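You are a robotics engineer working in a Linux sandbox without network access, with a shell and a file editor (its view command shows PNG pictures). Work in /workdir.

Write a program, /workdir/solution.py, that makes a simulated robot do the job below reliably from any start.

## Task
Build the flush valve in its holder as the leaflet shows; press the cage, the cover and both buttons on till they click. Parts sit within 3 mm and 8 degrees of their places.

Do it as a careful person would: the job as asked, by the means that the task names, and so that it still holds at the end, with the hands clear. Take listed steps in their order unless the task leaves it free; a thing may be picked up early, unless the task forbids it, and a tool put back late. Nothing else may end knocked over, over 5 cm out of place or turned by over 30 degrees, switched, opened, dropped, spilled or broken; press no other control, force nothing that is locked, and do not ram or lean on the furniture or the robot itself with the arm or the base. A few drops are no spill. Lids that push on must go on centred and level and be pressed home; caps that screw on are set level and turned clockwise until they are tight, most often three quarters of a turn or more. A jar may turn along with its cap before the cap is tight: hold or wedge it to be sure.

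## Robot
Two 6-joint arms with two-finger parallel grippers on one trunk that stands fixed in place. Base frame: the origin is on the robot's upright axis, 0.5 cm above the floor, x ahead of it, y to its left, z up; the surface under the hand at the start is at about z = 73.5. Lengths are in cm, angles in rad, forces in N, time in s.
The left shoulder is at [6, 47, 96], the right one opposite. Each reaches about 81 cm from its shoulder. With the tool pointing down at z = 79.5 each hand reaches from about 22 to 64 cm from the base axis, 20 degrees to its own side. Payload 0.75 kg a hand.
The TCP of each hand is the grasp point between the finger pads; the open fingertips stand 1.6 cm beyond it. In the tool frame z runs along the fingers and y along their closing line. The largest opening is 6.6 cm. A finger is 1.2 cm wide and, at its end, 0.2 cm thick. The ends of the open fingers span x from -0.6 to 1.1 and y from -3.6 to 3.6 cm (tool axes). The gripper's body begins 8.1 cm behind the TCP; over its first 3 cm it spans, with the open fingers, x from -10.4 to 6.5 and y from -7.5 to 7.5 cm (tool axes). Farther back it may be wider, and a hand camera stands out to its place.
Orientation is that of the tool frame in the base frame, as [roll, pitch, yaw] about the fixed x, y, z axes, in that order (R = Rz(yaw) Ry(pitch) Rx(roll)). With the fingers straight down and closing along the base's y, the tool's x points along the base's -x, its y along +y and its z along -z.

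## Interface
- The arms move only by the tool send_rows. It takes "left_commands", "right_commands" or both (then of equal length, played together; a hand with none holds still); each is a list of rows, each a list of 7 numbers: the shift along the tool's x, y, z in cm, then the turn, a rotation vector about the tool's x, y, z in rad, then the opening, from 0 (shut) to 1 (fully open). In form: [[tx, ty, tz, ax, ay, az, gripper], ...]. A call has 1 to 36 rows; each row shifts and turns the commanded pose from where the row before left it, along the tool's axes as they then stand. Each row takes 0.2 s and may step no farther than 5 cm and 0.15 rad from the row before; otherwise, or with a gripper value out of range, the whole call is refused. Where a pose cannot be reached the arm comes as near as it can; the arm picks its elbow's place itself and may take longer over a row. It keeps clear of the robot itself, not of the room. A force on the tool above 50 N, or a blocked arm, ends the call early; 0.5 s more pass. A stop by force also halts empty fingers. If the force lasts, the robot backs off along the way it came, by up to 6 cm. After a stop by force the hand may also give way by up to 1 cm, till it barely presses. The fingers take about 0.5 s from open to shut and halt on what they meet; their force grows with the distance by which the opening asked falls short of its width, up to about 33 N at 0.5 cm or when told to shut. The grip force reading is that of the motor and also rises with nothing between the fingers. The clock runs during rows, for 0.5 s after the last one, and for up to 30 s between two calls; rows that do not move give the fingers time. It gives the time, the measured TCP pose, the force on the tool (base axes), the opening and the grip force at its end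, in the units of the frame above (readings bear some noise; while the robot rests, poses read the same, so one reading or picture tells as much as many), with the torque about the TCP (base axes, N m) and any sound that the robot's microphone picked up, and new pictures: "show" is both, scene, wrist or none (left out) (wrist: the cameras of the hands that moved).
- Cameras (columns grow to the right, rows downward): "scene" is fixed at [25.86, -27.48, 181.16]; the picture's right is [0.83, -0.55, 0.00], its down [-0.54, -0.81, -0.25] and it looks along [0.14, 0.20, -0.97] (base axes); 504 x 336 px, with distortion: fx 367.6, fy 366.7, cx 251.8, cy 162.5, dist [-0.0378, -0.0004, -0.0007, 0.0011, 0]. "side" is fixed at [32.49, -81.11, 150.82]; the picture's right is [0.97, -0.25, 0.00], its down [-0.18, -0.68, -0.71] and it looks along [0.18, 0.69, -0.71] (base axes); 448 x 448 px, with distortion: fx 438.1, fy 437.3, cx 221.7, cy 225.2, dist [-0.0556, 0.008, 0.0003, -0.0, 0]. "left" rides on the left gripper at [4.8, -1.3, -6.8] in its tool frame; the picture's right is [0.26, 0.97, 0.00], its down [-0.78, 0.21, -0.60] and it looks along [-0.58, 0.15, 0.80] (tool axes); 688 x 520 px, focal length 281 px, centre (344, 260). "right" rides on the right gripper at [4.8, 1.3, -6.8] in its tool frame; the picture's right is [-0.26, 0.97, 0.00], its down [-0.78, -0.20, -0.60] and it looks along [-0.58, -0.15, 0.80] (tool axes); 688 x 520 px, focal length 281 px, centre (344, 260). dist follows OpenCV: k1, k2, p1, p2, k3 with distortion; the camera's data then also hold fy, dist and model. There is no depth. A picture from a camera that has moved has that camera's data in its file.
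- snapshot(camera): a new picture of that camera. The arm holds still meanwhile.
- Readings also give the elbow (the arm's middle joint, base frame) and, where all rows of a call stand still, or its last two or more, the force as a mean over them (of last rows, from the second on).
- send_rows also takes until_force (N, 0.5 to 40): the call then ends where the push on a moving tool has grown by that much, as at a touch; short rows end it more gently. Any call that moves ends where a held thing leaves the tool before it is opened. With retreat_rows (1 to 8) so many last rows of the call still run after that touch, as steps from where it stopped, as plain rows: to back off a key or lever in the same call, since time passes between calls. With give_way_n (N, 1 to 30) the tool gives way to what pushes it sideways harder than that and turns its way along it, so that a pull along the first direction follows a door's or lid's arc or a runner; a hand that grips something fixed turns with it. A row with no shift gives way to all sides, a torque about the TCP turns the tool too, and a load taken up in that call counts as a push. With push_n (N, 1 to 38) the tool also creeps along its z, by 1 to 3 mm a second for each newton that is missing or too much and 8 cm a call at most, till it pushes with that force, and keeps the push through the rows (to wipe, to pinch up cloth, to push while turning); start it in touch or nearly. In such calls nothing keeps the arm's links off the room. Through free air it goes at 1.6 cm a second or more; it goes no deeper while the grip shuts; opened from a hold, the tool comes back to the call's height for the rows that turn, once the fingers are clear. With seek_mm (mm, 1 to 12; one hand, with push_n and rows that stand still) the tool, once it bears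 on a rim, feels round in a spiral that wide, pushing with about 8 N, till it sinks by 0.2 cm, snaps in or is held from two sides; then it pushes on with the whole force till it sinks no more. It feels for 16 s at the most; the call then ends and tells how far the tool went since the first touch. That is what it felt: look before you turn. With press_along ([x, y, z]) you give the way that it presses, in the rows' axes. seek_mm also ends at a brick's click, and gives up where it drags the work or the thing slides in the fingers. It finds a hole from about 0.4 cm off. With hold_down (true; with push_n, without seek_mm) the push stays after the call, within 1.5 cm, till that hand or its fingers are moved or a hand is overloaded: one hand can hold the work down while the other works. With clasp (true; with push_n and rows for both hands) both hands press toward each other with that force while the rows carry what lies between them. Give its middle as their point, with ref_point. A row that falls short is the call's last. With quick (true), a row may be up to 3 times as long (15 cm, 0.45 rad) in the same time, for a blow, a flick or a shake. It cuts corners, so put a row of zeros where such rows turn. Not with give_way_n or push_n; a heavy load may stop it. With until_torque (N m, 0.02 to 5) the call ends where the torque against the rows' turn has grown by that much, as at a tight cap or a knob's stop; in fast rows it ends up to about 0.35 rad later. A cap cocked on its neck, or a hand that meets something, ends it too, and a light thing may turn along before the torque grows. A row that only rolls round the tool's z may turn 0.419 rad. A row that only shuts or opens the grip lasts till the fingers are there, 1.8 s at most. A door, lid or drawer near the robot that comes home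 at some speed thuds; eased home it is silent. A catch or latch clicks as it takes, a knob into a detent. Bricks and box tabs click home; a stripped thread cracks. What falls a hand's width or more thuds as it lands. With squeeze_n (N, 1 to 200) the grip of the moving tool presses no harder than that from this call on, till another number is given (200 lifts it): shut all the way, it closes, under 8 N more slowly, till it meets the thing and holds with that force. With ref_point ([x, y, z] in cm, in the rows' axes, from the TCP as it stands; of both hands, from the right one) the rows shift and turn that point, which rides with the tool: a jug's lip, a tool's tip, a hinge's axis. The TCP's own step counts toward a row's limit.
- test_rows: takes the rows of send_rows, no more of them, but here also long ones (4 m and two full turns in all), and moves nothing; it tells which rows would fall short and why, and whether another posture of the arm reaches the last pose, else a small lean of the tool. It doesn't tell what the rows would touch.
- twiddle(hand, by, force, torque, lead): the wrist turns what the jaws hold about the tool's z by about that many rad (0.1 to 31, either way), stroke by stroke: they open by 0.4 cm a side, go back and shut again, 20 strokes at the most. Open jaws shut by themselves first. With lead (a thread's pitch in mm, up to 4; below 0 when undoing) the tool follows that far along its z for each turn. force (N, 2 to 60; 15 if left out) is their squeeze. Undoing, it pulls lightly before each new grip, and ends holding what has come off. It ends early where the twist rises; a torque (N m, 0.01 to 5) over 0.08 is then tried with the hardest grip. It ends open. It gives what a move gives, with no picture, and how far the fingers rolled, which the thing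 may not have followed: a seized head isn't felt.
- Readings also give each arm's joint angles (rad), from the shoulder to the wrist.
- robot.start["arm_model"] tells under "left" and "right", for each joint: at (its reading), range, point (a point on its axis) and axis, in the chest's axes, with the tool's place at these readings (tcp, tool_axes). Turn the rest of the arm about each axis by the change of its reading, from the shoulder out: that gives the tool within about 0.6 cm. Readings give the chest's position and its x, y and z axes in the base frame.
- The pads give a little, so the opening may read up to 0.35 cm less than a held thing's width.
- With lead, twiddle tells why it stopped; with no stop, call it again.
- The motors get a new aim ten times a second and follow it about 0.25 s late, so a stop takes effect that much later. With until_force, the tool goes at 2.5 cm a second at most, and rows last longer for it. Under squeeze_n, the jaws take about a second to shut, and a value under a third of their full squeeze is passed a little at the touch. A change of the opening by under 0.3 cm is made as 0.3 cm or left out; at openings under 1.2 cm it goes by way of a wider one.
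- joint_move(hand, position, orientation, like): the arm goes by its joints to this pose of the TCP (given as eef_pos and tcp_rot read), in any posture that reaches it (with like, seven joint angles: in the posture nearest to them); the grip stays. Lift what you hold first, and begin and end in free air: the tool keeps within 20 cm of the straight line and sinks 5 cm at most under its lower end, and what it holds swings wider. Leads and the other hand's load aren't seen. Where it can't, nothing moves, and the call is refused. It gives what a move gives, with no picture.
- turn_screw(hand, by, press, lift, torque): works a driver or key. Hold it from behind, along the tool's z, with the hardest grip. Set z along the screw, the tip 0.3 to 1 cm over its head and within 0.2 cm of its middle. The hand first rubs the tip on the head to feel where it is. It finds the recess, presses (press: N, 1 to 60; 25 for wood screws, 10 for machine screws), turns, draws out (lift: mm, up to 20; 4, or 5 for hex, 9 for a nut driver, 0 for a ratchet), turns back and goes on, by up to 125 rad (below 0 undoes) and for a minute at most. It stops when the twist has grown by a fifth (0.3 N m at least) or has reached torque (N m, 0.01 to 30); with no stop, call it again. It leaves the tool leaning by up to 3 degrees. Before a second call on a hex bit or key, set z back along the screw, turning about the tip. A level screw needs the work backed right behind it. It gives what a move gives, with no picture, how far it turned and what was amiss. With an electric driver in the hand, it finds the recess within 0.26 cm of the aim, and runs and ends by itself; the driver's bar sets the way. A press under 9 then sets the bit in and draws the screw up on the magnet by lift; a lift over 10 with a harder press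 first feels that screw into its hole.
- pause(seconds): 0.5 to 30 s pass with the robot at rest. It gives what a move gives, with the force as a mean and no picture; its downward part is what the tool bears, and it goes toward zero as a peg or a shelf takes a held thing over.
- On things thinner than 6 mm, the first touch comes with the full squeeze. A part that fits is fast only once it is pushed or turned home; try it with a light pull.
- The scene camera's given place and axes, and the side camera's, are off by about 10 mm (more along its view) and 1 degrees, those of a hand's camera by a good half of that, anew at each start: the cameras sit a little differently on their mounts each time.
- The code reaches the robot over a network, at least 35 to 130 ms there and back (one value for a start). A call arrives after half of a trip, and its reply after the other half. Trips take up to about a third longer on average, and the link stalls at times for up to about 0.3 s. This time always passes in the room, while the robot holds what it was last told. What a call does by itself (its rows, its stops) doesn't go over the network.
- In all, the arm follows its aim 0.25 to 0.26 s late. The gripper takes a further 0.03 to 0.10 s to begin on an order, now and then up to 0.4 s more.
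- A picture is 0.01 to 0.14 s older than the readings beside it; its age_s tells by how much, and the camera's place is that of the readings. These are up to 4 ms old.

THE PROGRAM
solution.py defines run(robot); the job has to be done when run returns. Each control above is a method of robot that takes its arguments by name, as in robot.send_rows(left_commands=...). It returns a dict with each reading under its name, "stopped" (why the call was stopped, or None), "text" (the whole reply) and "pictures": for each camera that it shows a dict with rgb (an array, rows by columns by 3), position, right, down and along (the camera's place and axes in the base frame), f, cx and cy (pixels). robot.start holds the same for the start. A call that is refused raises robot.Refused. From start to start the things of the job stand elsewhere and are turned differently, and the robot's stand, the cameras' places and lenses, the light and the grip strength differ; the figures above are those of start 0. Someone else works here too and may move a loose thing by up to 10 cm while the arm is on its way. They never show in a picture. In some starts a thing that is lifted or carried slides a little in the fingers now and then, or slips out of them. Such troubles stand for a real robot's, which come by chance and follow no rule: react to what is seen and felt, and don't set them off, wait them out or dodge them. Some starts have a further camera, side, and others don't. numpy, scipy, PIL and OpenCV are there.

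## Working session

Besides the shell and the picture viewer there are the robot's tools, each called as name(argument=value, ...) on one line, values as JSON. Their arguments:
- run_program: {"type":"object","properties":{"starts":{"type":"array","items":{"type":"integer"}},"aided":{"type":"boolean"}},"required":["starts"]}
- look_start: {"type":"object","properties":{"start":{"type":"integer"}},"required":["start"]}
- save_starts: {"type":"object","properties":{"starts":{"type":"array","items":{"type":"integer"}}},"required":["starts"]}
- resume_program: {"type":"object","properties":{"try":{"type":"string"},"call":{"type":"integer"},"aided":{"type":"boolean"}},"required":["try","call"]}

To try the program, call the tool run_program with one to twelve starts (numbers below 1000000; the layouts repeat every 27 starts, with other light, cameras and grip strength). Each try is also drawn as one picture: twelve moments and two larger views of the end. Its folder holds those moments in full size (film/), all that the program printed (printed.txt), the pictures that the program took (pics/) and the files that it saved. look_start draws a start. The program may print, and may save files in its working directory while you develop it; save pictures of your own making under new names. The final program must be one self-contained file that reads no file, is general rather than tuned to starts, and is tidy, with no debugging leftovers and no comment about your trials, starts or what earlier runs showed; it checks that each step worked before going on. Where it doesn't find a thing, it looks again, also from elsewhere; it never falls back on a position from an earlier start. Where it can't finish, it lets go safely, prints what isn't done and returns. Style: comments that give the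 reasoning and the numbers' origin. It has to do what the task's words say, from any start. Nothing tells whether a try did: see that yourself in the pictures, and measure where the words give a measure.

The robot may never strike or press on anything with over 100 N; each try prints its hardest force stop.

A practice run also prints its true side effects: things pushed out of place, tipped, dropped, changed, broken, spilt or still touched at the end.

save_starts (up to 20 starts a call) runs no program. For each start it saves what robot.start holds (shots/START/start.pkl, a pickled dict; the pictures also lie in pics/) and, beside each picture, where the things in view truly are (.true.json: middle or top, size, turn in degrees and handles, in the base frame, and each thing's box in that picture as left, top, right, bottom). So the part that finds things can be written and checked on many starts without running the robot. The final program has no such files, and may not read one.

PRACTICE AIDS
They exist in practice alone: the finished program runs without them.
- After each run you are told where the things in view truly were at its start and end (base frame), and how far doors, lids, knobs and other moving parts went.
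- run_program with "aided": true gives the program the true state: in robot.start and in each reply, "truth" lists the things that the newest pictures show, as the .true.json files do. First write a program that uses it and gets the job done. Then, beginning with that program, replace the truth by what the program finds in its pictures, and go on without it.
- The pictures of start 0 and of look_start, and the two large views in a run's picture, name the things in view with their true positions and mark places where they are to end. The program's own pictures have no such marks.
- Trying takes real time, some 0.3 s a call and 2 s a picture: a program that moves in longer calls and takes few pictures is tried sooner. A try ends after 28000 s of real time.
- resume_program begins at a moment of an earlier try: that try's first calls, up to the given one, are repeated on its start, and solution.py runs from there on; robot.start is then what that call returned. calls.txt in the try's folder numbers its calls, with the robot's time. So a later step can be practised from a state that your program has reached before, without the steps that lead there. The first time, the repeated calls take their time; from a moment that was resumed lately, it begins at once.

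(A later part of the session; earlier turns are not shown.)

```bash
cd /workdir && cat src/c_view.py src/d_robot.py src/e_parts.py
```

```text
from b_shape import *  #DEV


# ---------------------------------------------------------------------------
# Pictures, and the edges that a solid should show in them.
# ---------------------------------------------------------------------------
# Brightness and two colour differences, from red, green and blue.
OPPONENT = np.array([[1 / 3, 1 / 3, 1 / 3], [0.5, -0.5, 0.0], [0.29, 0.29, -0.58]], np.float32)
# The kind of colour that lies behind an outline; only the sense of the step to it is used.
BACKDROP = (120, 102, 86)


class Picture:
    """One picture with its lens and its gradients."""

    def __init__(self, data):
        self.rgb = np.ascontiguousarray(data["rgb"])
        self.f, self.centre = data["f"], np.array([data["cx"], data["cy"]])
        if "dist" in data:
            lens = np.array([[self.f, 0, data["cx"]], [0, data["fy"], data["cy"]], [0, 0, 1]])
            ideal = lens.copy()
            ideal[1, 1] = self.f
            self.rgb = cv2.undistort(self.rgb, lens, np.array(data["dist"], float), None, ideal)
        self.size = np.array(self.rgb.shape[1::-1])
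        self.given = frame(data["position"], Rotation.from_matrix(
            np.array([data["right"], data["down"], data["along"]]).T).as_matrix())
        image = cv2.GaussianBlur(self.rgb.astype(np.float32) @ OPPONENT.T, (0, 0), 0.7)
        self.gradients = [cv2.Scharr(image, -1, *axis, scale=1 / 32) for axis in ((1, 0), (0, 1))]
        # Most of a picture is plain, so the median gradient measures its grain.
        self.grain = 0.5 + 2.5 * float(np.median(np.abs(self.gradients[0][::3, ::3, 0])))

    def project(self, points):
        return points[..., :2] / np.maximum(points[..., 2:], 1e-3) * self.f + self.centre

    def rays(self, pixels):
        return np.c_[(pixels - self.centre) / self.f, np.ones(len(pixels))]

    def holds(self, pixels, border=3):
        return np.all((pixels > border) & (pixels < self.size - 1 - border), axis=-1)

    def strength(self, edges, pixels):
        """How strongly each expected edge shows at each of its trial pixels (edges x trials x 2)."""
        pixels = pixels.astype(np.float32)
        normal = edges.normal.astype(np.float32)
        step = sum(cv2.remap(g, pixels, None, cv2.INTER_LINEAR) * normal[:, k, None, None]
                   for k, g in enumerate(self.gradients))
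        signed = np.einsum("ijk,ik->ij", step, edges.contrast)
        return np.maximum(signed, -signed * edges.either_way[:, None])


def first_hit(solids, rays):
    """Casts rays from a camera at solids (shape, pose in the camera, scale)."""
    reach, which = np.full(len(rays), np.inf), np.full(len(rays), -1)
    normal = np.zeros((len(rays), 3))
    for k, (shape, T, scale) in enumerate(solids):
        t, n = shape.cast(inverse(T)[:3, 3] / scale, rays @ T[:3, :3] / scale)
        closer = t < reach
        reach[closer], which[closer], normal[closer] = t[closer], k, n[closer] @ T[:3, :3].T
    return reach, which, normal


class Edges:
    """The edge samples of one solid that a camera can see, with the contrast to expect."""

    def __init__(self, picture, solid, solids, up, most=400):
        shape, T, scale = solid
        local, along, out, keep = shape.edges(inverse(T)[:3, 3] / scale)
        point = apply(T, local * scale)
        keep &= (point[:, 2] > 1.5) & picture.holds(picture.project(point))
        index = np.flatnonzero(keep)
        index = index[np.linspace(0, len(index) - 1, min(len(index), 2 * most)).astype(int)]
        # A sample lifted 0.2 mm off its edge is in view if nothing lies before it.
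        lifted = apply(T, (local[index] + 0.02 * out[index]) * scale)
        index = index[first_hit(solids, lifted)[0] > 0.998]
        point = point[index]
        pixel = picture.project(point)
        run = (picture.project(point + 0.01 * along[index] @ T[:3, :3].T) - pixel) / 0.01
        normal = unit(run)[:, ::-1] * (1, -1)
        # The faces 1.5 px to either side tell the colour step. Light comes from above:
        # upright walls are about 0.4 darker in log brightness than level faces.
        colours = np.array([s[0].colour for s in solids] + [np.log(BACKDROP)])
        shiny = np.array([s[0].shiny for s in solids] + [False])
        reach, which, face = (a.reshape(2, len(index), *a.shape[1:]) for a in first_hit(
            solids, picture.rays(np.r_[pixel + 1.5 * normal, pixel - 1.5 * normal])))
        shade = np.where(which < 0, 0, 0.4 * (face @ up - 1))
        colour = (colours[which] + shade[..., None]) @ OPPONENT.T
        step = colour[0] - colour[1]
        tinted = length(step[:, 1:]) > 0.3
        either_way = ~tinted & ((np.abs(step[:, 0]) < 0.3) | shiny[which].any(0))
        step[:, 0] = np.where(either_way, np.copysign(0.4, step[:, 0]), step[:, 0] * np.where(tinted, 0.4, 1))
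        # Creases inside one smooth face (where two pieces of the model meet) don't show.
        with np.errstate(invalid="ignore"):
            seen = ((which[0] != which[1]) | (np.sum(face[0] * face[1], 1) < 0.9)
                    | (np.abs(reach[0] - reach[1]) > 0.5) | shape.shiny)
        self.index, self.local, self.pixel = index[seen], local[index[seen]], pixel[seen]
        self.normal = normal[seen]
        self.contrast = unit(step[seen]).astype(np.float32)
        self.either_way = either_way[seen].astype(np.float32)
        # Samples closer together than 3 px see the same pixels and share their say.
        self.weight = np.minimum(1, length(run[seen]) * shape.spacing / 3)

    def match(self, picture, pixel, span):
        """For each sample, the way along its normal to the likeliest edge, and how clear that is."""
        steps = np.arange(-int(span) - 2, int(span) + 3)
        strength = picture.strength(self, pixel[:, None] + steps[:, None] * self.normal[:, None])
        before, here, after = strength[:, :-2], strength[:, 1:-1], strength[:, 2:]
        peak = (here >= before) & (here > after) & (here > 0)
        way = steps[1:-1] + np.where(peak, (after - before) / (2 * (2 * here - before - after) + 1e-9), 0)
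        merit = np.where(peak, np.sqrt(np.abs(here)), 0) * np.exp(-(way / span) ** 2)
        best = np.arange(len(pixel)), merit.argmax(1)
        return way[best], peak[best] * here[best] ** 2 / (here[best] ** 2 + picture.grain ** 2)

    def shift_scores(self, picture, span, stride=1.5):
        """The share of the edges found when all are shifted alike, over a square of shifts."""
        steps = np.arange(-int(span / stride), int(span / stride) + 1) * stride
        shifts = np.stack(np.meshgrid(steps, steps), -1).reshape(-1, 2)
        strength = np.maximum(picture.strength(self, self.pixel[:, None] + shifts), 0)
        score = self.weight @ (strength / (strength + 2 * picture.grain)) / self.weight.sum()
        return shifts, score


def pixel_motion(picture, T, local):
    """How the pixels of a solid's points move with a nudge of its pose (points x 2 x 6)."""
    point = apply(T, local)
    lens = np.zeros((len(point), 2, 3))
    lens[:, 0, 0] = lens[:, 1, 1] = 1
    lens[:, :, 2] = -point[:, :2] / point[:, 2:]
    shift = (lens * (picture.f / point[:, 2, None, None])) @ T[:3, :3]
    return np.concatenate([shift, np.cross(local[:, None], shift)], 2)


class Fit:
    """Lays a solid's edges on those in a picture.

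    The seven unknowns are a nudge of its pose and a change of its scale; prior is their
    covariance. amount tells how much edge is in view, support which share of it was found.
    """

    def __init__(self, picture, solid, others, up, prior, step=np.zeros(7)):
        self.picture, self.solid, self.others, self.up = picture, solid, others, up
        self.step, self.support, self.surprise = step, 0.0, 0.0
        if not self._trace():
            return
        # The model is good to about 0.1 mm and 0.2 degrees, and blur fattens or thins
        # an outline by some 0.3 px, which looks like a change of scale.
        self.slack = np.diag(np.r_[[0.01] * 3, [0.2 * DEG] * 3, 0.002 + 0.3 / self.edges.pixel.std(0).sum()] ** 2)
        prior = prior + self.slack
        stiffness = np.linalg.inv(prior)
        span = self._shift(prior)
        rounds = 4 + int(3 * np.log(span / 2))
        for k, span in enumerate(np.maximum(span * 0.72 ** np.arange(rounds), 2)):
            if k % 3 == 1 and not self._trace():
                return
            pixel, motion = self._pixels()
            way, clear = self.edges.match(picture, pixel, span)
            J = np.einsum("ij,ijk->ik", self.edges.normal, motion)
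            # A match is trusted to a third of the span that was searched, strays less.
            weight = clear * self.edges.weight / ((span / 3) ** 2 + way ** 2)
            self.information = J.T @ (J * weight[:, None])
            self.step = self.step + np.linalg.solve(self.information + stiffness,
                                                    J.T @ (weight * way) - stiffness @ self.step)
        say = self.edges.weight * (1 - 0.5 * self.edges.either_way)
        self.support = say @ (np.sqrt(clear) * np.exp(-(way / 1.3) ** 2)) / say.sum()
        self.pull = stiffness @ self.step
        self.surprise = np.sqrt(self.step @ self.pull)

    @property
    def placed(self):
        shape, T, scale = self.solid
        return shape, T @ nudge(self.step), scale + self.step[6]

    @property
    def merit(self):
        return self.support - 0.004 * self.surprise ** 2

    def _trace(self):
        self.edges = Edges(self.picture, self.placed, [self.placed] + self.others, self.up)
        self.amount = self.edges.weight.sum()
        return self.amount > 12

    def _pixels(self):
        _, T, scale = self.placed
        local = self.edges.local
        motion = pixel_motion(self.picture, T, local * scale)
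        return (self.picture.project(apply(T, local * scale)),
                np.concatenate([motion, motion[..., :3] @ local[..., None]], 2))

    def _shift(self, prior):
        """Slides the whole outline to where it fits best; gives the span that is left to search."""
        motion = self._pixels()[1]
        mean = motion.mean(0)
        doubt = mean @ prior @ mean.T + np.eye(2)
        span = min(3 * np.sqrt(doubt.diagonal().max()), 45)
        if span > 4:
            shifts, score = self.edges.shift_scores(self.picture, span)
            score -= 0.005 * np.sum(shifts @ np.linalg.inv(doubt) * shifts, 1)
            gain = prior @ mean.T @ np.linalg.inv(doubt)
            self.step = self.step + gain @ shifts[score.argmax()]
            prior = prior - gain @ mean @ prior
        J = np.einsum("ij,ijk->ik", self.edges.normal, motion)
        return np.clip(2.5 * np.sqrt(np.mean(np.sum(J @ prior * J, 1))), 2.5, 50)
from c_view import *  #DEV


# ---------------------------------------------------------------------------
# The robot's build: link lengths and joint ranges as in its arm model, the
# hand as in its description and as its own camera shows it.
# ---------------------------------------------------------------------------
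SHOULDER = {"left": frame((6, 47, 96)), "right": frame((6, -47, 96))}
UPPER_ARM, CRANK = np.hypot(5.955, 30), np.arctan2(5.955, 30)
FOREARM, HAND = 30.0, 19.97
# The elbow stays 20 degrees short of straight and the wrist 12 degrees, since
# a straight joint would let the arm choose another posture than the planned one.
LOWEST = np.array([-2.0, -1.7, CRANK + 20 * DEG, -2.95, 12 * DEG, -2.95])
HIGHEST = np.array([2.0, 1.2, 2.9, 2.95, 2.1, 2.95])
WIDEST = 6.6
# The middle of the last square centimetre of a finger's pad, in the tool frame.
PAD = np.array([0.34, 0.0, 1.1])
DOWN = np.diag([-1.0, 1.0, -1.0])
BLACK = (25, 25, 25)
LINK = Shape(BLACK, blocks=[block((-3.5, 3.5), (-4, 4), (-3, 32))], spacing=1.5)


def joint_frames(q):
    """The frame after each of the six joints, from the shoulder; the last one is the tool's."""
    q = np.moveaxis(q, -1, 0)
    steps = [(0, rot_z(q[0])), (0, rot_y(q[1] + CRANK)), (UPPER_ARM, rot_y(q[2] - CRANK)),
             (FOREARM, rot_z(q[3])), (0, rot_y(q[4])), (HAND, rot_z(q[5]))]
    return list(itertools.accumulate((frame(reach * UP, R) for reach, R in steps), np.matmul))


def tool_at(q):
    return joint_frames(q)[-1]


def joints_for(T):
    """The joint angles, elbow up, for a tool pose given from the shoulder."""
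    wrist = T[..., :3, 3] - HAND * T[..., :3, 2]
    span = length(wrist)
    waist, pitch = np.arctan2(wrist[..., 1], wrist[..., 0]), np.arccos(wrist[..., 2] / span)
    upper, fore = (pitch + side * np.arccos(np.clip((a * a + span ** 2 - b * b) / (2 * a * span), -1, 1))
                   for side, a, b in ((-1, UPPER_ARM, FOREARM), (1, FOREARM, UPPER_ARM)))
    R = rot_y(-fore) @ rot_z(-waist) @ T[..., :3, :3]
    return np.stack([waist, upper - CRANK, fore - upper + CRANK, np.arctan2(R[..., 1, 2], R[..., 0, 2]),
                     tilt_of(R), np.arctan2(R[..., 2, 1], -R[..., 2, 0])], -1)


def jacobian(q):
    """The nudge of the tool, in its own axes, for a turn of each joint."""
    frames = joint_frames(q)
    back = inverse(frames[-1])
    return np.array([adjoint(back @ F)[:, 3 + axis] for F, axis in zip(frames, (2, 1, 1, 2, 1, 2))]).T


def strain(q):
    """How awkward a posture is: 0 when easy, about 1 for each joint at a limit, infinite beyond."""
    room = np.minimum(q - LOWEST, HIGHEST - q) / (np.array([10, 5, 25, 90, 25, 50]) * DEG)
    return np.where(room.min(-1) < 0, np.inf, np.sum(np.maximum(1 - room, 0) ** 2, -1))


def leaning(azimuth, tilt):
    """The tool's axes with a level closing line, the fingers tilted from straight down to an azimuth.

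    With a positive tilt the hand's camera is underneath.
    """
    return rot_z(azimuth) @ rot_y(-tilt) @ DOWN


@functools.lru_cache(maxsize=None)
def _hand_shapes(gap):
    finger = block((-1.75, 1.694), (0.435, 2.126), (-2.8, 1.6), (-0.159, 0.836), (0, 0.166))
    knuckle = block((-2.8, 2.6), (0.7, 3.1), (-8.1, -2.5), (-1.8, 1.8), (0.35, 2.6))
    fingers, knuckles = ([(b + (0, gap / 2, 0)) * (1, side, 1) for side in (1, -1)] for b in (finger, knuckle))
    rest = knuckles + [block((-3.5, 3.5), (-7.5, 7.5), (-11.5, -8.1)),    # rail
                       block((-3.5, 3.5), (-4, 4), (-22, -11.5)),         # motors
                       block((-11.1, -3.5), (-2.3, 2.3), (-14, -9.3))]    # bracket
    camera = block((3.3, 6.5), (-3, 3), (-9.5, -6.3))
    return (Shape(BLACK, blocks=fingers, spacing=0.12), Shape(BLACK, blocks=rest, spacing=1.5),
            Shape(BLACK, blocks=fingers + rest + [camera], spacing=0.8))


def hand_shapes(gap):
    """The fingers, what else hides things from the hand's camera, and the whole hand."""
    return _hand_shapes(round(float(gap), 2))
from d_robot import *  #DEV


# ---------------------------------------------------------------------------
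# The kit. The proportions were measured in close-up pictures; its actual size
# is one common scale that the program measures anew. Each part's frame has z
# along the valve's axis, from the part's foot, and x toward the overflow pipe.
# ---------------------------------------------------------------------------
WHITE, GREY, CHROME = (190, 190, 182), (115, 115, 122), (120, 120, 115)
PIPE_X = 5.15
LUGS = (-0.94, 1.29)


def button(half_width, dot):
    """A box; the dot on top and the pocket below stand a hair proud, so that their edges count."""
    return Shape(CHROME, [(0, ring(0, dot, 1.3, 1.39))],
                 [block((-half_width, half_width), (-1.63, 1.63), (0, 1.38)),
                  block((-0.33, 0.33), (-0.85, 0.85), (-0.001, 0.1))], spacing=0.15, shiny=True)


SHAPES = {
    "holder": Shape(
        (60, 60, 64), [(0, [(2.23, 0.6), (3.43, 0.6), (3.43, 3.6), (3.1, 3.6), (3.1, 3.35), (2.23, 3.35)])],
        [block((-5.56, 9.55), (-4.58, 4.58), (0, 0.6)), block((3.93, 6.47), (-2.15, 2.15), (0.6, 4.31))]
        + [block((4.3, 6.1), (1.72, 2.17), (4.31, 5.21), top_ys=(2.08, 2.17)) * (1, side, 1) for side in (1, -1)],
        spacing=0.35, shiny=True),
    "gasket": Shape((28, 28, 28), [(0, ring(2.23, 2.97, 0, 0.8))]),
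    "seat": Shape(
        WHITE,
        [(0, [(1.76, 0), (2.08, 0), (2.08, 2.19), (2.95, 2.19), (2.95, 2.62), (2.14, 2.62), (2.14, 3.06),
              (2.01, 3.23), (1.76, 3.23)]),
         (0, [(0, 2.61), (0.39, 2.61), (0.39, 11.45), (0.2, 11.67), (0, 11.67)]),
         (PIPE_X, [(0, 2.24), (1.66, 2.24), (1.66, 4.69), (1.33, 4.69), (1.33, 2.65), (0, 2.65)])],
        [block((2.74, 3.75), (-0.96, 0.96), (2.17, 3.31)), block((-0.1, 0.1), (-1.8, 1.8), (1.81, 2.61))]),
    "seal": Shape((150, 40, 35), [(0, [(0.45, 0), (2.07, 0), (2.07, 0.27), (0.88, 0.27), (0.88, 1.11),
                                       (0.78, 1.21), (0.45, 1.21)])]),
    "tube": Shape(GREY, [(0, [(0.95, 0), (1.98, 0), (1.98, 1.09), (1.08, 1.09), (1.08, 7.12), (0.94, 7.26),
                              (0.45, 7.26), (0.45, 1.0), (0.95, 1.0)])]),
    "green float": Shape((45, 120, 60), [(0, ring(1.14, 2.08, 0, 1.98, 0.13))]),
    "blue float": Shape((45, 85, 165), [(0, ring(1.14, 2.08, 0, 2.74, 0.13))]),
    "cage": Shape(
        WHITE, [(0, ring(2.23, 2.56, 0, 1.37)), (0, ring(2.23, 2.56, 6.12, 9.06))],
        [block((2.19, 2.51), (-0.58, 0.58), (1.27, 6.22), yaw=yaw * DEG) for yaw in (45, 135, 225, 315)]),
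    "pipe": Shape(WHITE, [(0, ring(1.08, 1.28, 0, 12.08))]),
    "cover": Shape(
        GREY,
        [(0, [(0, 0), (2.2, 0), (2.2, 0.75), (2.65, 0.75), (2.65, 1.35), (2.5, 1.6), (0, 1.6)]),
         (PIPE_X, ring(1.37, 1.72, 0.87, 1.6))],
        [block((2.3, 3.7), (-0.86, 0.86), (0.88, 1.59))]
        + [block((x - 0.28, x + 0.28), (-0.8, 0.8), (1.6, 2.18), (x - 0.2, x + 0.2), (-0.74, 0.74)) for x in LUGS]),
    "funnel": Shape((35, 135, 130), [(0, [(1.37, 0), (1.56, 0), (1.56, 1.45), (2.08, 2.76), (1.81, 2.76),
                                          (1.3, 1.41), (1.08, 1.41), (1.08, 1.1), (1.37, 1.1)])]),
    "big button": button(1.12, 0.63),
    "small button": button(0.7, 0.31),
}

# Grips are tried from all these sides of a part and at all these tilts to its axis.
AZIMUTHS, TILTS = np.meshgrid(np.arange(0, 360, 10) * DEG, np.arange(-180, 180, 5) * DEG, indexing="ij")


class Part:
    """What the leaflet and the part's shape say about handling it.

    host, place: the part that locates it, and where its origin lies in that part's frame.
    entries: heights above its place at which it meets a lead-in, from the top down.
    grip: height and half width at which the pads take it (two half widths for a box).
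    wall: how far from its axis it is taken, if it is too soft to be taken across.
    folds: how many times it looks the same in a turn (0: round); reversible: also upside down.
    """

    def __init__(self, name, host, place, entries, grip, folds=0, reversible=False, clicks=False, wall=0.0):
        self.name, self.shape, self.host, self.entries = name, SHAPES[name], host, entries
        self.place = np.array([place[0], 0.0, place[1]])
        self.grip_point, self.boxy = grip[0] * UP, len(grip) > 2
        # Every second tilt takes the wall on the other side.
        self.aside = np.outer((-1) ** np.arange(TILTS.shape[1]), (0, wall, 0))
        self.half_widths = np.where(np.abs(np.sin(AZIMUTHS)) > 0.7, grip[1], grip[-1])
        self.folds, self.reversible, self.clicks = folds, reversible, clicks

    def rests(self):
        """The turns that lay it on each face it can rest on, upright first."""
        points = self.shape.points - self.shape.skin.mean(0)
        faces = ConvexHull(points).equations
        downs = [-UP]
        for face in faces[np.argsort(-faces[:, 3])] if self.host else ():
            down = face[:3] * (1, 1, -1 if self.reversible and face[2] > 0 else 1)
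            # It rests on a face of its hull if its middle lies over that face.
            stable = np.all(faces[:, :3] @ (-face[3] * face[:3]) + faces[:, 3] < 0.005)
            alike = rot_z(np.linspace(0, 2 * np.pi, (self.folds or 36) + 1)) @ down
            if stable and np.max(alike @ np.transpose(downs)) < np.cos(20 * DEG):
                downs.append(down)
        return [swing(down, -UP) for down in downs]

    def resting(self, R, spot, scale):
        """Its pose when it lies on the table turned by R, with its middle over a spot."""
        middle = R @ self.shape.middle * scale
        return frame((*(spot[:2] - middle[:2]), -scale * np.min(self.shape.points @ R[2])), R)


# In the leaflet's order.
PARTS = {part.name: part for part in (
    Part("holder", None, (0, 0), (), (0, 0), folds=1),
    Part("gasket", "holder", (0, 3.35), (0.3,), (0.95, 0.4), reversible=True, wall=2.57),
    Part("seat", "holder", (0, 2.05), (2.1,), (7.0, 0.39), folds=1),
    Part("seal", "seat", (0, 3.23), (8.44,), (1.15, 0.88)),
    Part("tube", "seat", (0, 3.5), (7.2,), (5.0, 1.08)),
    Part("green float", "tube", (0, 1.09), (6.2,), (1.3, 2.08), reversible=True),
    Part("blue float", "tube", (0, 3.07), (4.2,), (1.8, 2.08), reversible=True),
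    Part("cage", "seat", (0, 2.62), (6.7, 0.9), (7.7, 2.56), folds=4, clicks=True),
    Part("pipe", "seat", (PIPE_X, 2.65), (2.05,), (7.5, 1.28), reversible=True),
    Part("cover", "cage", (0, 8.31), (3.0, 0.75), (1.4, 2.65), folds=1, clicks=True),
    Part("funnel", "pipe", (0, 10.98), (1.1,), (2.6, 2.08)),
    Part("big button", "cover", (LUGS[0], 1.6), (0.6,), (1.0, 1.12, 1.63), folds=2, clicks=True),
    Part("small button", "cover", (LUGS[1], 1.6), (0.6,), (1.0, 0.7, 1.63), folds=2, clicks=True))}
```

```bash
cd /workdir && cat src/f_world.py src/g_sight.py
```

```text
from e_parts import *  #DEV


# ---------------------------------------------------------------------------
# What is believed about the room: one Kalman filter over the arms' errors, the
# cameras' mounts, the kit's scale and every part's pose. Its frame is the base
# frame lowered onto the table top.
# ---------------------------------------------------------------------------
# What is left of a tool's error once its arm's constant errors are known.
PLAY = spread(0.05, 0.15 * DEG)


class World:
    """Named poses, each given in its parent's frame, and named numbers, with one covariance."""

    def __init__(self):
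        self.value, self.parent, self.slot = {}, {}, {}
        self.joints, self.gap = {}, {}
        self.missing, self.trust = set(PARTS), {}
        self.cov = np.zeros((0, 0))
        self.put("scale", np.ones(1), np.eye(1) * 0.04 ** 2)
        # The description puts the table at about 73.5, give or take a centimetre or so.
        self.put("robot", frame(-73.5 * UP), spread((0, 0, 1.2), 0))
        for side, shoulder in SHOULDER.items():
            self.put(side + " shoulder", shoulder, spread(0.2, 0.3 * DEG), "robot")
            self.put(side + " offsets", np.zeros(6), spread(0.5 * DEG, 2.5 * DEG))
            self.put(side, frame(), PLAY, side + " shoulder")

    @property
    def scale(self):
        return self.value["scale"][0]

    @property
    def things(self):
        return [name for name in PARTS if name in self.value]

    def loose(self, name):
        return name != "holder" and self.parent.get(name) is None

    def put(self, name, value, cov, parent=None):
        """Sets an unknown afresh, forgetting what was known of it."""
        if name not in self.slot:
            self.slot[name] = slice(len(self.cov), len(self.cov) + len(cov))
            self.cov = np.pad(self.cov, (0, len(cov)))
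        self.value[name], self.parent[name] = value, parent
        self.loosen(name, cov, keep=0)

    def loosen(self, name, cov, keep=1.0):
        slot = self.slot[name]
        self.cov[slot] *= keep
        self.cov[:, slot] *= keep
        self.cov[slot, slot] += cov

    def read_arm(self, side, q, gap):
        """Takes new readings; the play is a new one once the joints have turned by some 15 degrees."""
        keep = np.exp(-length(q - self.joints.get(side, q)) / 0.25)
        self.value[side] = nudge(keep * offset(frame(), self.value[side]))
        self.loosen(side, (1 - keep ** 2) * PLAY, keep)
        self.joints[side], self.gap[side] = q, gap

    def locate(self, name):
        """A frame's pose, and how it is nudged by a change of each unknown."""
        if name is None:
            return frame(), np.zeros((6, len(self.cov)))
        T, J = self.locate(self.parent[name])
        if name in SHOULDER:
            q = self.joints[name] + self.value[name + " offsets"]
            T, J = T @ tool_at(q), adjoint(inverse(tool_at(q))) @ J
            J[:, self.slot[name + " offsets"]] += jacobian(q)
        J = adjoint(inverse(self.value[name])) @ J
        J[:, self.slot[name]] += np.eye(6)
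        return T @ self.value[name], J

    def pose(self, name):
        return self.locate(name)[0]

    def hand_over(self, name, parent):
        """Lets a thing ride on another parent from now on, where it is."""
        (T, J), (P, K) = self.locate(name), self.locate(parent)
        self.value[name], self.parent[name] = inverse(P) @ T, parent
        change = np.eye(len(self.cov))
        change[self.slot[name]] = J - adjoint(inverse(T) @ P) @ K
        self.cov = change @ self.cov @ change.T

    def relabel(self, name, motion):
        """Swaps a part's frame for another in which the part looks the same."""
        self.value[name] = self.value[name] @ motion
        slot, A = self.slot[name], adjoint(inverse(motion))
        self.cov[slot] = A @ self.cov[slot]
        self.cov[:, slot] = self.cov[:, slot] @ A.T

    def seen_from(self, camera, name):
        """A thing's pose in a camera, and how a Fit's seven unknowns depend on those of the filter."""
        (T, J), (C, K) = self.locate(name), self.locate(camera)
        J = np.r_[J - adjoint(inverse(T) @ C) @ K, np.zeros((1, len(self.cov)))]
        J[6, self.slot["scale"]] = name not in SHOULDER
        return inverse(C) @ T, J

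    def learn(self, J, fit):
        reach = self.cov @ J.T
        change = reach @ fit.pull
        self.cov -= reach @ np.linalg.solve(np.eye(7) + fit.information @ (J @ reach + fit.slack),
                                            fit.information) @ reach.T
        self.cov = (self.cov + self.cov.T) / 2
        for name, value in self.value.items():
            step = change[self.slot[name]]
            self.value[name] = value @ nudge(step) if value.ndim == 2 else value + step

    def tool_at(self, side, q):
        """Where the tool truly is when the joints read q."""
        return self.pose(side + " shoulder") @ tool_at(q + self.value[side + " offsets"]) @ self.value[side]

    def joints_for(self, side, T):
        """What the joints read when the tool truly is at T."""
        T = inverse(self.pose(side + " shoulder")) @ T @ inverse(self.value[side])
        return joints_for(T) - self.value[side + " offsets"]

    def solids(self):
        """Everything that can hide something, by name: shape, pose and scale."""
        found = {name: (SHAPES[name], self.pose(name), self.scale) for name in self.things}
        for side, q in self.joints.items():
            fingers, rest, _ = hand_shapes(self.gap[side])
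            links = self.pose(side + " shoulder") @ np.array(joint_frames(q))
            found.update({side: (fingers, self.pose(side), 1), side + " hand": (rest, self.pose(side), 1),
                          side + " upper arm": (LINK, links[1], 1), side + " forearm": (LINK, links[2], 1)})
        return found
from f_world import *  #DEV


# ---------------------------------------------------------------------------
# Reading a picture: following what is known, and recognising what is not.
# ---------------------------------------------------------------------------
def resting_spread(part, T, shift, angle):
    """The doubt about a part on the table: it may be shifted, turned or rolled, but it touches."""
    A = adjoint(inverse(T) @ frame(apply(T, part.shape.middle)))
    rolls = part.folds in (0, 4)
    return A @ spread((shift, shift, 0.02), (0.004, 0.004, angle)) @ A.T + spread(0, UP * angle * rolls)


def muted(hue):
    """Cameras differ most in how strong a strong colour comes out, so those are all made alike."""
    return unit(hue) * 0.7 * np.tanh(length(hue) / 0.7)


class Sight:
    """What one picture adds to the world."""

    def __init__(self, world, picture, camera):
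        self.world, self.picture, self.camera = world, picture, camera
        self.fits, self.seen = {}, set()

    def solids(self, without=()):
        back = inverse(self.world.pose(self.camera))
        return [(shape, back @ T, scale) for name, (shape, T, scale) in self.world.solids().items()
                if name not in without]

    def fit(self, name, shape, others, step=np.zeros(7)):
        world = self.world
        T, J = world.seen_from(self.camera, name)
        # Only what lies near the line of sight can hide it or stand behind it.
        line = apply(T, shape.middle)
        others = [(s, P, scale) for s, P, scale in others
                  if length(np.cross(apply(P, s.middle), unit(line)))
                  < s.radius + 2 + 1.3 * shape.radius * length(apply(P, s.middle)) / length(line)]
        solid = shape, T, 1 if name in SHOULDER else world.scale
        return Fit(self.picture, solid, others, world.pose(self.camera)[2, :3], J @ world.cov @ J.T, step)

    def accept(self, name, fit):
        self.world.learn(self.world.seen_from(self.camera, name)[1], fit)
        self.seen.add(name)
        self.fits[name] = fit

    def follow(self, name, steps=(np.zeros(7),), without=()):
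        """Refines a known pose, starting from each of some guesses. Gives the best fit, taken or not."""
        shape = SHAPES.get(name) or hand_shapes(self.world.gap[name])[0]
        others = self.solids((name, *without))
        fit = max((self.fit(name, shape, others, step) for step in steps), key=lambda f: f.merit)
        # An outline laid on the wrong edges finds less than this share of its own.
        if fit.merit > 0.4:
            self.accept(name, fit)
        return fit

    def review(self):
        """Follows all known things, those that look largest first. Loose ones that fail to show go missing."""
        world = self.world
        eye = world.pose(self.camera)[:3, 3]
        for name in sorted(world.things, key=lambda n: length(world.pose(n)[:3, 3] - eye) / SHAPES[n].radius):
            self.fits[name] = fit = self.follow(name)
            if name in self.seen:
                world.missing.discard(name)
            elif world.loose(name) and fit.amount > 25 and fit.support < 0.25:
                world.missing.add(name)

    def ground(self):
        """The rays of every second pixel, where they meet the table's plane, and which do so in reach."""
        C = self.world.pose(self.camera)
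        columns, rows = np.meshgrid(*(np.arange(0, n, 2) for n in self.picture.size))
        rays = self.picture.rays(np.c_[columns.ravel(), rows.ravel()]).reshape(*rows.shape, 3)
        way = rays @ C[:3, :3].T
        spots = C[:3, 3] + way * C[2, 3] / np.maximum(-way[..., 2:], 1e-3)
        near = np.min([length(spots[..., :2] - T[:2, 3]) for T in SHOULDER.values()], 0) < 85
        return rays, spots, near & (length(spots - C[:3, 3]) < 70) & (spots[..., 0] > 10)

    def colours(self):
        """For every second pixel: log colour, the table's colour there, and whether the robot hides it."""
        rays, spots, near = self.ground
        robot = first_hit(self.solids(PARTS), rays.reshape(-1, 3))[1].reshape(near.shape) >= 0
        robot = cv2.dilate(robot.astype(np.uint8), np.ones((5, 5))) > 0
        image = np.log(cv2.GaussianBlur(self.picture.rgb.astype(np.float32), (0, 0), 1)[::2, ::2] + 8) @ OPPONENT.T
        # Most of what is in reach is bare table; its shade drifts slowly over the picture.
        usable = near & ~robot
        middle = usable & (np.abs(spots[..., 0] - 45) < 22)
        table = np.zeros_like(image) + np.median(image[middle if middle.any() else ~robot], 0)
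        for tolerance in (0.07, 0.05, 0.04):
            step = image - table
            bare = (usable & (length(step[..., 1:]) < tolerance) & (np.abs(step[..., 0]) < 0.35)).astype(np.float32)
            table += (cv2.GaussianBlur(step * bare[..., None], (0, 0), 10)
                      / (cv2.GaussianBlur(bare, (0, 0), 10)[..., None] + 0.01))
        return image, table, robot

    def covered(self):
        """Which pixels aren't bare table. A shadow darkens the table but keeps its hue."""
        image, table, _ = self.colours
        step = image - table
        contrast = np.max([length(step[..., 1:]) / 0.075, step[..., 0] / 0.3, step[..., 0] / -0.8], 0)
        # The blurred fringe of a strong colour doesn't count.
        return contrast > np.maximum(1, 0.35 * cv2.dilate(contrast, np.ones((3, 3))))

    def blobs(self, known):
        """The patches that are neither table, robot nor one of the known things; the largest first."""
        rays, spots, near = self.ground
        others = self.solids([name for name in self.world.solids() if name not in known])
        hidden = (first_hit(others, rays.reshape(-1, 3))[1] >= 0).reshape(near.shape)
        hidden = self.colours[2] | (cv2.dilate(hidden.astype(np.uint8), np.ones((3, 3))) > 0)
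        mask = cv2.morphologyEx((self.covered & ~hidden).astype(np.uint8), cv2.MORPH_CLOSE, np.ones((3, 3)))
        labels = cv2.connectedComponents(mask)[1]
        rim = mask > cv2.erode(mask, np.ones((3, 3)), borderValue=0)
        cut = rim & (cv2.dilate(hidden.astype(np.uint8), np.ones((3, 3)), borderValue=1) > 0)
        eye, found = self.world.pose(self.camera)[:3, 3], []
        for label in np.flatnonzero(np.bincount(labels.ravel())[1:] > 15) + 1:
            blob = labels == label
            # Its size square to the line of sight: from a button's end face up to the holder, in cm2.
            area = np.sum((length(spots[blob] - eye) * 2 / self.picture.f) ** 2 / length(rays[blob]) ** 3)
            if near[blob].mean() > 0.5 and 1.5 < area < 400 and cut[blob].sum() < 0.15 * rim[blob].sum():
                found.append((area, blob))
        return [blob for _, blob in sorted(found, key=lambda pair: -pair[0])], hidden

    def outline_match(self, part, R, blob, hidden):
        """Lays a part, turned by R, under a blob. Gives the overlap of the outlines, and the pose."""
        C, scale = self.world.pose(self.camera), self.world.scale
        cells = np.argwhere(blob)[:, ::-1]
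        # A coarse grid over the blob and as much again round it.
        half = np.ptp(cells, axis=0).max() * 0.8 + 3
        steps = np.linspace(-half, half, 32)
        grid = np.stack(np.meshgrid(steps, steps), -1).reshape(-1, 2) + (cells.min(0) + cells.max(0)) / 2
        index = tuple(np.clip(np.round(grid).astype(int), 0, np.array(blob.shape[::-1]) - 1).T[::-1])
        shown = self.picture.holds(2 * grid, 0) & ~hidden[index]
        inside, rays = blob[index] & shown, self.picture.rays(2 * grid)
        height = apply(part.resting(R, UP, scale), part.shape.middle * scale)[2]

        def spot_under(cell):
            way = C[:3, :3] @ self.picture.rays(2 * cell[None])[0]
            return C[:3, 3] + way * (height - C[2, 3]) / min(way[2], -1e-3)

        spot = target = spot_under(cells.mean(0))
        for _ in range(2):
            T = part.resting(R, spot, scale)
            hit = first_hit([(part.shape, inverse(C) @ T, scale)], rays)[1] == 0
            if not 0.4 < np.sum(hit & shown) / max(inside.sum(), 1) < 3:
                return 0.0, T
            spot = spot + target - spot_under(grid[hit & shown].mean(0))
        # What is hidden counts half against the match.
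        return np.sum(hit & inside) / (np.sum((hit & shown) | inside) + 0.5 * np.sum(hit & ~shown)), T

    def recognise(self, blob, hidden, names):
        """The likeliest part and pose for a blob, as (score, name, pose)."""
        image, table, _ = self.colours
        brightness = np.percentile((image - table)[blob][:, 0], 70) + np.log(BACKDROP).mean()
        hue = muted(np.median(image[blob][:, 1:], 0))
        rough = []
        for name in names:
            part = PARTS[name]
            colour = OPPONENT @ part.shape.colour
            odd = np.hypot(length(hue - muted(colour[1:])), (brightness - colour[0]) * (0.1 if part.shape.shiny else 0.3))
            for k, rest in enumerate(part.rests if odd < 0.42 else ()):
                upright = abs(rest[2, 2]) > 0.999
                period = 2 * np.pi / ((part.folds or 18) if upright else 1 + part.reversible)
                tries = []
                for yaw in np.arange(0, period - 1e-6, 20 * DEG):
                    if len(tries) < 5 or any(overlap for overlap, _ in tries):
                        tries.append(self.outline_match(part, rot_z(yaw) @ rest, blob, hidden))
                # Things stand upright more often than not.
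                rough += [(overlap - odd - 0.1 * (k > 0), name, T) for overlap, T in tries if overlap > 0.45]
        rough.sort(key=lambda entry: -entry[0])
        found, others = [(0, None, None)], self.solids(names)
        for score, name, T in rough[:16]:
            if score > max(rough[0][0] - 0.2, 0.3):
                self.world.put("guess", T, resting_spread(PARTS[name], T, 0.3, 12 * DEG))
                found.append((0.5 * score + self.fit("guess", SHAPES[name], others).merit, name, T))
        return max(found, key=lambda entry: entry[0])

    def search(self):
        """Looks for the missing parts among what the known ones don't explain."""
        world = self.world
        tried = []
        while world.missing:
            unseen = [name for name in PARTS if name in world.missing or world.loose(name) and name not in self.seen]
            blobs, hidden = self.blobs([name for name in world.things if name not in unseen])
            for blob in blobs:
                if any(np.sum(blob & old) > 0.8 * np.sum(blob | old) for old in tried):
                    continue
                tried.append(blob)
                score, name, T = self.recognise(blob, hidden, unseen)
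                # Right guesses score 1 to 1.3. A part believed to lie elsewhere needs a better score than it had.
                if score > 0.95 and (name in world.missing or score > world.trust[name] + 0.05):
                    world.put(name, T, resting_spread(PARTS[name], T, 0.3, 12 * DEG))
                    fit = self.fit(name, SHAPES[name], self.solids(unseen))
                    self.settle(name, fit)
                    world.trust[name] = score
                    world.missing.discard(name)
                    break
            else:
                return

    def settle(self, name, fit):
        """Enters a new find. Its place came from this picture, so it says nothing about the camera's."""
        world = self.world
        world.loosen(name, resting_spread(PARTS[name], world.value[name], 10, 0))
        J = world.seen_from(self.camera, name)[1]
        fit.pull = np.linalg.solve(np.eye(7) + fit.information @ (J @ world.cov @ J.T + fit.slack),
                                   fit.information @ fit.step + fit.pull)
        self.accept(name, fit)
```

```bash
cd /workdir && cat src/h_plan.py src/i_arm.py
```

```text
from g_sight import *  #DEV


# ---------------------------------------------------------------------------
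# Planning: which hand takes a part how, where it changes its grip, from where
# the other hand watches, and the way through the air.
# ---------------------------------------------------------------------------
OTHER = {"left": "right", "right": "left"}
# Costs are in the units of strain(); setting a part down and taking it again is worth this many.
REGRIP = 2.0


def crowding(distance, least, ample):
    """0 with ample room, 1 at the least that will do, infinite below."""
    return np.where(distance < least, np.inf, (np.maximum(ample - distance, 0) / (ample - least)) ** 2)


def backed_off(T, share=1.0):
    """A tool pose on the way to or from a grip: up, and back along the fingers."""
    return raised(T @ frame(-4 * share * UP), 3 * share)


def lowest(poses, points):
    """The heights of a frame's points over the table, for a stack of its poses."""
    return poses[..., 2, :3] @ points.T + poses[..., 2, 3:]


class Planner:
    def __init__(self, world):
        self.world = world
        self.table = []

    def obstacles(self, without=()):
        """Surface points of the things that aren't in a hand."""
        world = self.world
        return np.concatenate([np.empty((0, 3))] + [
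            apply(world.pose(name), SHAPES[name].skin * world.scale) for name in world.things
            if name not in without and world.parent[name] not in SHOULDER])

    def arm_points(self, side):
        return np.concatenate([apply(T, shape.skin) for name, (shape, T, _) in self.world.solids().items()
                               if name.startswith(side)])

    def grips(self, part):
        """The tool in the part's frame, for each azimuth and tilt."""
        return frame(part.grip_point * self.world.scale, leaning(AZIMUTHS, TILTS)) @ frame(part.aside * self.world.scale - PAD)

    def opening(self, half_width):
        return min(2 * half_width * self.world.scale + 1.8, WIDEST)

    @functools.lru_cache(maxsize=None)
    def grip_costs(self, part):
        """Infinite where anything but the pads would touch the part."""
        costs, grips = np.full(AZIMUTHS.shape, np.inf), self.grips(part)
        square = np.abs(wrap(AZIMUTHS, 90 * DEG)) < DEG
        for half_width in np.unique(part.half_widths):
            these = (part.half_widths == half_width) & (square | (not part.boxy))
            hand = hand_shapes(2 * half_width * self.world.scale + 0.6)[2]
            costs[these] = np.where(hand.distance(grips[these], part.shape.skin * self.world.scale) > 0.22, 0, np.inf)
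        return costs

    def reach_costs(self, side, part, pose, obstacles=None, heights=(0.0,)):
        """The cost of each grip on a part at a pose, and at heights above it."""
        tools = pose @ self.grips(part)
        costs = self.grip_costs(part) + np.max(
            [strain(self.world.joints_for(side, T)) for T in (tools, raised(tools, heights[-1]), backed_off(tools))], 0)
        # With the camera on top the hand hides the work from the other one.
        costs += 0.5 * (tools[..., 2, 0] > 0.2)
        for half_width in np.unique(part.half_widths):
            hand = hand_shapes(self.opening(half_width))[2]
            these = (part.half_widths == half_width) & np.isfinite(costs)
            # Only the fingertips may come close to the table.
            room = lowest(tools[these], hand.corners) + np.where(hand.corners[:, 2] > 1, 0.7, 0)
            costs[these] += crowding(room.min(-1), 0.8, 1.0) * 0.1 + crowding(room[:, 16:].min(-1), 0.8, 3)
            these &= np.isfinite(costs)
            if obstacles is not None and these.any():
                near = obstacles[length(obstacles - pose[:3, 3]) < 26]
                shut = hand_shapes(2 * half_width * self.world.scale)[2]
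                room = ([shut.distance(raised(tools[these], h), near) for h in heights]
                        + [hand.distance(backed_off(raised(tools[these], heights[0]), s), near) for s in (0, 0.4, 1)])
                costs[these] += 2 * crowding(np.min(room, 0), 0.3, 2.5)
        return costs

    def free_spots(self, part):
        """Roomy places on the table to set a part down: near either arm, and between them."""
        spots = np.stack(np.meshgrid(np.arange(26, 56, 2.0), np.arange(-40, 41, 2.0)), -1).reshape(-1, 2)
        known = ConvexHull(self.table).equations
        spots = spots[np.max(spots @ known[:, :2].T + known[:, 2], 1) < 0]
        others = self.obstacles((part.name,))[::3, :2]
        room = np.array([length(others - spot).min() for spot in spots])
        room -= length((part.shape.skin - part.shape.middle)[:, :2]).max()
        picks = {int(np.argmax(np.minimum(room, 7) - 0.25 * length(spots - wish) - 99 * (room < 2)))
                 for wish in ((30, 0), (36, 12), (36, -12), (38, 26), (38, -26))}
        return spots[[k for k in picks if room[k] >= 2]]

    def next_move(self, part, goal, penalties):
        """The first leg of the cheapest way to the goal: side, grip, and where that leg ends.

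        It ends at the goal itself, or where the part is set down to be taken differently.
        """
        world, sides = self.world, list(SHOULDER)
        obstacles = self.obstacles((part.name,))

        def costs(pose, *more):
            return np.array([self.reach_costs(side, part, pose, *more) for side in sides])

        if part.reversible:
            # Of a lying part's two like ends, the one nearer to the robot is to go up.
            T = world.pose(part.name)
            nearest = min((S[:3, 3] for S in SHOULDER.values()), key=lambda p: length(p - T[:3, 3]))
            if T[:3, 2] @ (nearest - T[:3, 3]) < 0:
                world.relabel(part.name, about(part.shape.middle * world.scale, rot_x(np.pi)))
        start = costs(world.pose(part.name), obstacles) + penalties
        # Fitting needs more care than fetching. Turns that leave the part looking the same will do.
        exact = 1.5 * costs(goal, obstacles, np.linspace(0.8, part.entries[0] + 2.5, 3))
        turns = np.arange(0, len(AZIMUTHS), len(AZIMUTHS) // (part.folds or len(AZIMUTHS)))
        turned = np.array([np.roll(exact, -k, 1) for k in turns])
        stops = []
        if np.min(start + turned.min(0)) > start.min() + exact.min() + REGRIP or not np.isfinite(start.min()):
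            upright = tilt_of(world.pose(part.name)) < 0.3
            stops = [part.resting(rot_z(yaw) @ rest, spot, world.scale) for spot in self.free_spots(part)
                     for rest in part.rests[:1 if upright else None] for yaw in np.arange(12) * 30 * DEG]
        tables, checked = [costs(T) for T in stops], set()
        while True:
            # Cost to go for each grip, over up to three stops; obstacles are only checked on the best route.
            layers = [turned.min(0)]
            for _ in range(3 if stops else 0):
                layers.append(np.min([c + np.min(c + layers[-1]) + REGRIP for c in tables], 0))
            depth, *grip = np.unravel_index(np.argmin(start + layers), np.shape(layers))
            first = grip = tuple(grip)
            if not np.isfinite(start[first] + layers[depth][first]):
                return None
            route = []
            for layer in layers[:depth][::-1]:
                route.append(int(np.argmin([c[grip] + np.min(c + layer) for c in tables])))
                grip = np.unravel_index(np.argmin(tables[route[-1]] + layer), layer.shape)
            if checked.issuperset(route):
                break
            for k in set(route) - checked:
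                tables[k] = costs(stops[k], obstacles)
            checked.update(route)
        note("plan", part.name, sides[first[0]], "tilt", round(TILTS[first[1:]] / DEG), "stops", depth, "costs", start[first], layers[depth][first])  #DEV
        end = stops[route[0]] if route else goal @ frame(R=rot_z(AZIMUTHS[turns[turned[(slice(None), *first)].argmin()], 0]))
        return sides[first[0]], first[1:], end, not route

    def vantage(self, side, point, distances, slopes, busy=(), watched=None):
        """A tool pose from which the hand's camera sees a point between its open fingers.

        slopes are the tool's tilts to try; busy are poses that the other hand will take.
        """
        world = self.world
        bearing = np.arctan2(*(point - world.pose(side + " shoulder")[:3, 3])[1::-1])
        azimuth, tilt, distance = (a.ravel() for a in np.meshgrid(bearing + np.arange(-75, 76, 15) * DEG, slopes, distances))
        mount = world.value[side + " camera"]
        tools = frame(point, leaning(azimuth, tilt)) @ frame(-mount[:3, 3] - np.outer(distance, mount[:3, 2]))
        hand = hand_shapes(WIDEST)[2]
        costs = strain(world.joints_for(side, tools)) + 0.1 * distance + 0.5 * np.abs(tilt - slopes[0])
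        costs += crowding(np.minimum(hand.distance(tools, self.obstacles()), lowest(tools, hand.corners).min(-1)), 2.5, 5)
        solids = [solid for name, solid in world.solids().items() if name in PARTS and world.loose(name)]
        if len(busy):
            costs += crowding(hand.distance(tools, np.concatenate([apply(T, hand.skin) for T in busy])), 4, 7)
            # Two views tell most when they cross squarely.
            costs += 1.5 * (unit(tools[:, :2, 1]) @ unit(busy[0][:2, 1])) ** 2
            solids += [(shape, busy[0], 1) for shape in hand_shapes(world.gap[OTHER[side]])[:2]]
        for k in np.flatnonzero(np.isfinite(costs)) if watched is not None else ():
            back = inverse(tools[k] @ mount)
            costs[k] += 4 * np.mean(first_hit([(s, back @ T, scale) for s, T, scale in solids], apply(back, watched))[0] < 0.9)
        return tools[costs.argmin()] if np.isfinite(costs.min()) else None

    def way(self, side, goal):
        """Joint angles from here to a goal: all joints turn evenly, and the shoulder lifts the hand over things."""
        world, start = self.world, self.world.joints[side]
        count = 3 + int(np.max(np.abs(goal - start) * (60, 60, 45, 15, 20, 10)) / 2.5)
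        lifts = np.arange(16) * 0.04
        q = np.linspace(start, goal, count)[:, None] - np.outer(lifts, np.eye(6)[1])
        tools = world.tool_at(side, q.reshape(-1, 6))
        things, arm = self.obstacles(), self.arm_points(OTHER[side])
        bodies = [(hand_shapes(max(world.gap[side], 0))[2], tools)]
        for name in world.things:
            if world.parent[name] == side:
                skin = SHAPES[name].skin * world.scale
                bodies.append((Shape(BLACK, blocks=[block(*zip(skin.min(0), skin.max(0)))]), tools @ world.value[name]))
        room = np.min([[shape.distance(T, things), shape.distance(T, arm) - 2, lowest(T, shape.corners).min(-1)]
                       for shape, T in bodies], (0, 1)).reshape(count, -1)
        toll = 1 + lifts + 3 * np.maximum(3.5 - room, 0) ** 3
        # Cheapest path through the grid of progress and lift; climbing passes every lift on the way.
        level = np.arange(len(lifts))
        total, choices = np.where(level == 0, 0, np.inf), []
        for column in toll:
            summed = np.cumsum(column) - column / 2
            options = total + np.abs(summed[:, None] - summed) + (column[:, None] + column) / 2
            choices.append(options.argmin(1))
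            total = options.min(1)
        cells, leave = [], 0
        for k in range(count - 1, -1, -1):
            enter = choices[k][leave]
            cells += [(k, j) for j in np.linspace(leave, enter, abs(enter - leave) + 1).astype(int)]
            leave = enter
        index = tuple(np.transpose(cells[::-1]))
        return q[index], room[index][1:-1].min()
from h_plan import *  #DEV


# ---------------------------------------------------------------------------
# Driving an arm. Its joints are soft and stick, so it is steered by joint.
# ---------------------------------------------------------------------------
# A joint starts to turn once its aim leads it by this much, backward and forward.
# The shoulder needs most to go back, which lifts the arm.
STICKS = np.array([[-0.25, -0.9, -0.35, -0.2, -0.2, -0.2], [0.25, 0.15, 0.25, 0.2, 0.2, 0.2]]) * DEG
# N cm per rad, from pressing on a fixed surface.
STIFFNESS = np.array([7600, 26500, 22700, 5000, 10500, 5000])


class Setback(Exception):
    """A step didn't work out; the part in question is tried again from a fresh look."""


class Arm:
    def __init__(self, robot, world, planner, side):
        self.robot, self.world, self.planner, self.side = robot, world, planner, side
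        self.read(robot.start)
        self.aim, self.opening = self.q, 1.0
        mount = inverse(self.reading(robot.start, side)) @ Picture(robot.start["pictures"][side]).given
        # The description gives about 5 mm, more along the view, and half a degree.
        world.put(side + " camera", mount, spread((0.35, 0.35, 0.7), 0.4 * DEG), side)

    @property
    def q(self):
        return self.world.joints[self.side]

    @property
    def pose(self):
        return self.world.pose(self.side)

    @property
    def gap(self):
        return self.world.gap[self.side]

    @staticmethod
    def reading(reply, side):
        return frame(reply[side + "_eef_pos"], Rotation.from_euler("xyz", reply[side + "_tcp_rot"]).as_matrix())

    def read(self, reply):
        self.reply = reply
        for side, shoulder in SHOULDER.items():
            self.world.read_arm(side, joints_for(inverse(shoulder) @ self.reading(reply, side)),
                                reply[side + "_finger_gap"])

    def play(self, aims, **options):
        """Sends one row for each set of joint aims. Tells whether all of them ran."""
        for first in range(0, len(aims), 36):
            poses = tool_at(np.vstack([self.aim, aims[first:first + 36]]))
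            rows = [[*offset(A, B).tolist(), self.opening] for A, B in zip(poses, poses[1:])]
            self.read(self.robot.send_rows(**{self.side + "_commands": rows}, **options))
            self.aim = aims[first:first + 36][-1]
            if self.reply["stopped"] or length((tool_at(self.q) - poses[-1])[:3, 3]) > 9:
                self.aim = self.q
                return False
        return True

    def follow(self, path, pace, **options):
        """Goes through joint aims at up to pace cm a row, easing in and out."""
        path = np.vstack([self.aim, path])
        knots = np.linspace(0, len(path) - 1, 4 * len(path))
        path = np.transpose([np.interp(knots, np.arange(len(path)), joint) for joint in path.T])
        poses = tool_at(path)
        steps = inverse(poses[:-1]) @ poses[1:]
        # Effort is counted in rows; 0.12 rad keeps a row inside the limit of 0.15.
        effort = np.r_[0, np.cumsum(1e-6 + np.max([length(steps[:, :3, 3]) / pace, length(rotvec_of(steps[:, :3, :3])) / 0.12,
                                                   np.abs(np.diff(path, axis=0)).max(1) / 0.22], 0))]
        count = int(np.ceil(effort[-1] + min(effort[-1], 2)))
        speed = np.minimum(3, np.minimum(np.arange(count) + 1, count - np.arange(count)))
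        marks = np.cumsum(speed) / speed.sum() * effort[-1]
        return self.play(np.transpose([np.interp(marks, effort, joint) for joint in path.T]), **options)

    def leading(self, q):
        """The aims that bring the sticking joints from where they are to q."""
        lead = self.aim - self.q
        return q + lead + np.clip(5 * (q - self.q), np.minimum(STICKS[0] - lead, 0), np.maximum(STICKS[1] - lead, 0))

    def joints_for(self, T):
        q = self.world.joints_for(self.side, T)
        if np.any(np.minimum(q - LOWEST, HIGHEST - q) < -np.array([5, 1, 12, 5, 8, 5]) * DEG):
            raise Setback(f"the {self.side} arm can't reach there")
        return q

    def slide(self, T, pace=1.0, **options):
        """Moves the tool in a straight line."""
        here = self.pose
        way = offset(here, T)
        shares = np.linspace(0, 1, 2 + int(length(way[:3]) / 0.3))[1:]
        return self.follow(self.leading(self.joints_for(np.array([here @ nudge(s * way) for s in shares]))), pace, **options)

    def settle(self, T, point=PAD, within=0.06, tries=8):
        """Nudges the arm until a point of the tool frame is where the pose T puts it; height counts less."""
        for k in range(tries):
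            self.aim_error = apply(T, point) - apply(self.pose, point)  #DEV
            if length((apply(T, point) - apply(self.pose, point)) * (1, 1, 0.4)) < within:
                break
            q = self.joints_for(T)
            # A lead beyond the sticking range is left over from a touch and would overshoot.
            self.follow(q + np.clip(self.leading(q) - q, 2 * STICKS[0], 2.5 * STICKS[1]), 3.0)
        note("   settle", k, self.aim_error * 10, offset(self.pose, T)[3:] / DEG)  #DEV

    def travel(self, q, pace=3.5):
        path, room = self.planner.way(self.side, q)
        if room < 1.5: note("   travel room", room)  #DEV
        if room < 0.2:
            raise Setback(f"the {self.side} arm's way is blocked")
        if not self.follow(path, pace):
            raise Setback(f"the {self.side} arm was stopped: {self.reply['stopped']}")

    def move_to(self, T, pace=3.5):
        self.travel(self.joints_for(T), pace)

    def set_gap(self, gap, **options):
        self.opening = float(np.clip(gap / WIDEST, 0, 1))
        self.play(np.array([self.aim]), **options)

    def look(self, search=False):
        """Takes a picture and learns what it can from it."""
        world, camera = self.world, self.side + " camera"
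        sight = Sight(world, Picture(self.robot.snapshot(camera=self.side)["pictures"][self.side]), camera)
        sight.review()
        if search:
            sight.search()
        return sight
```

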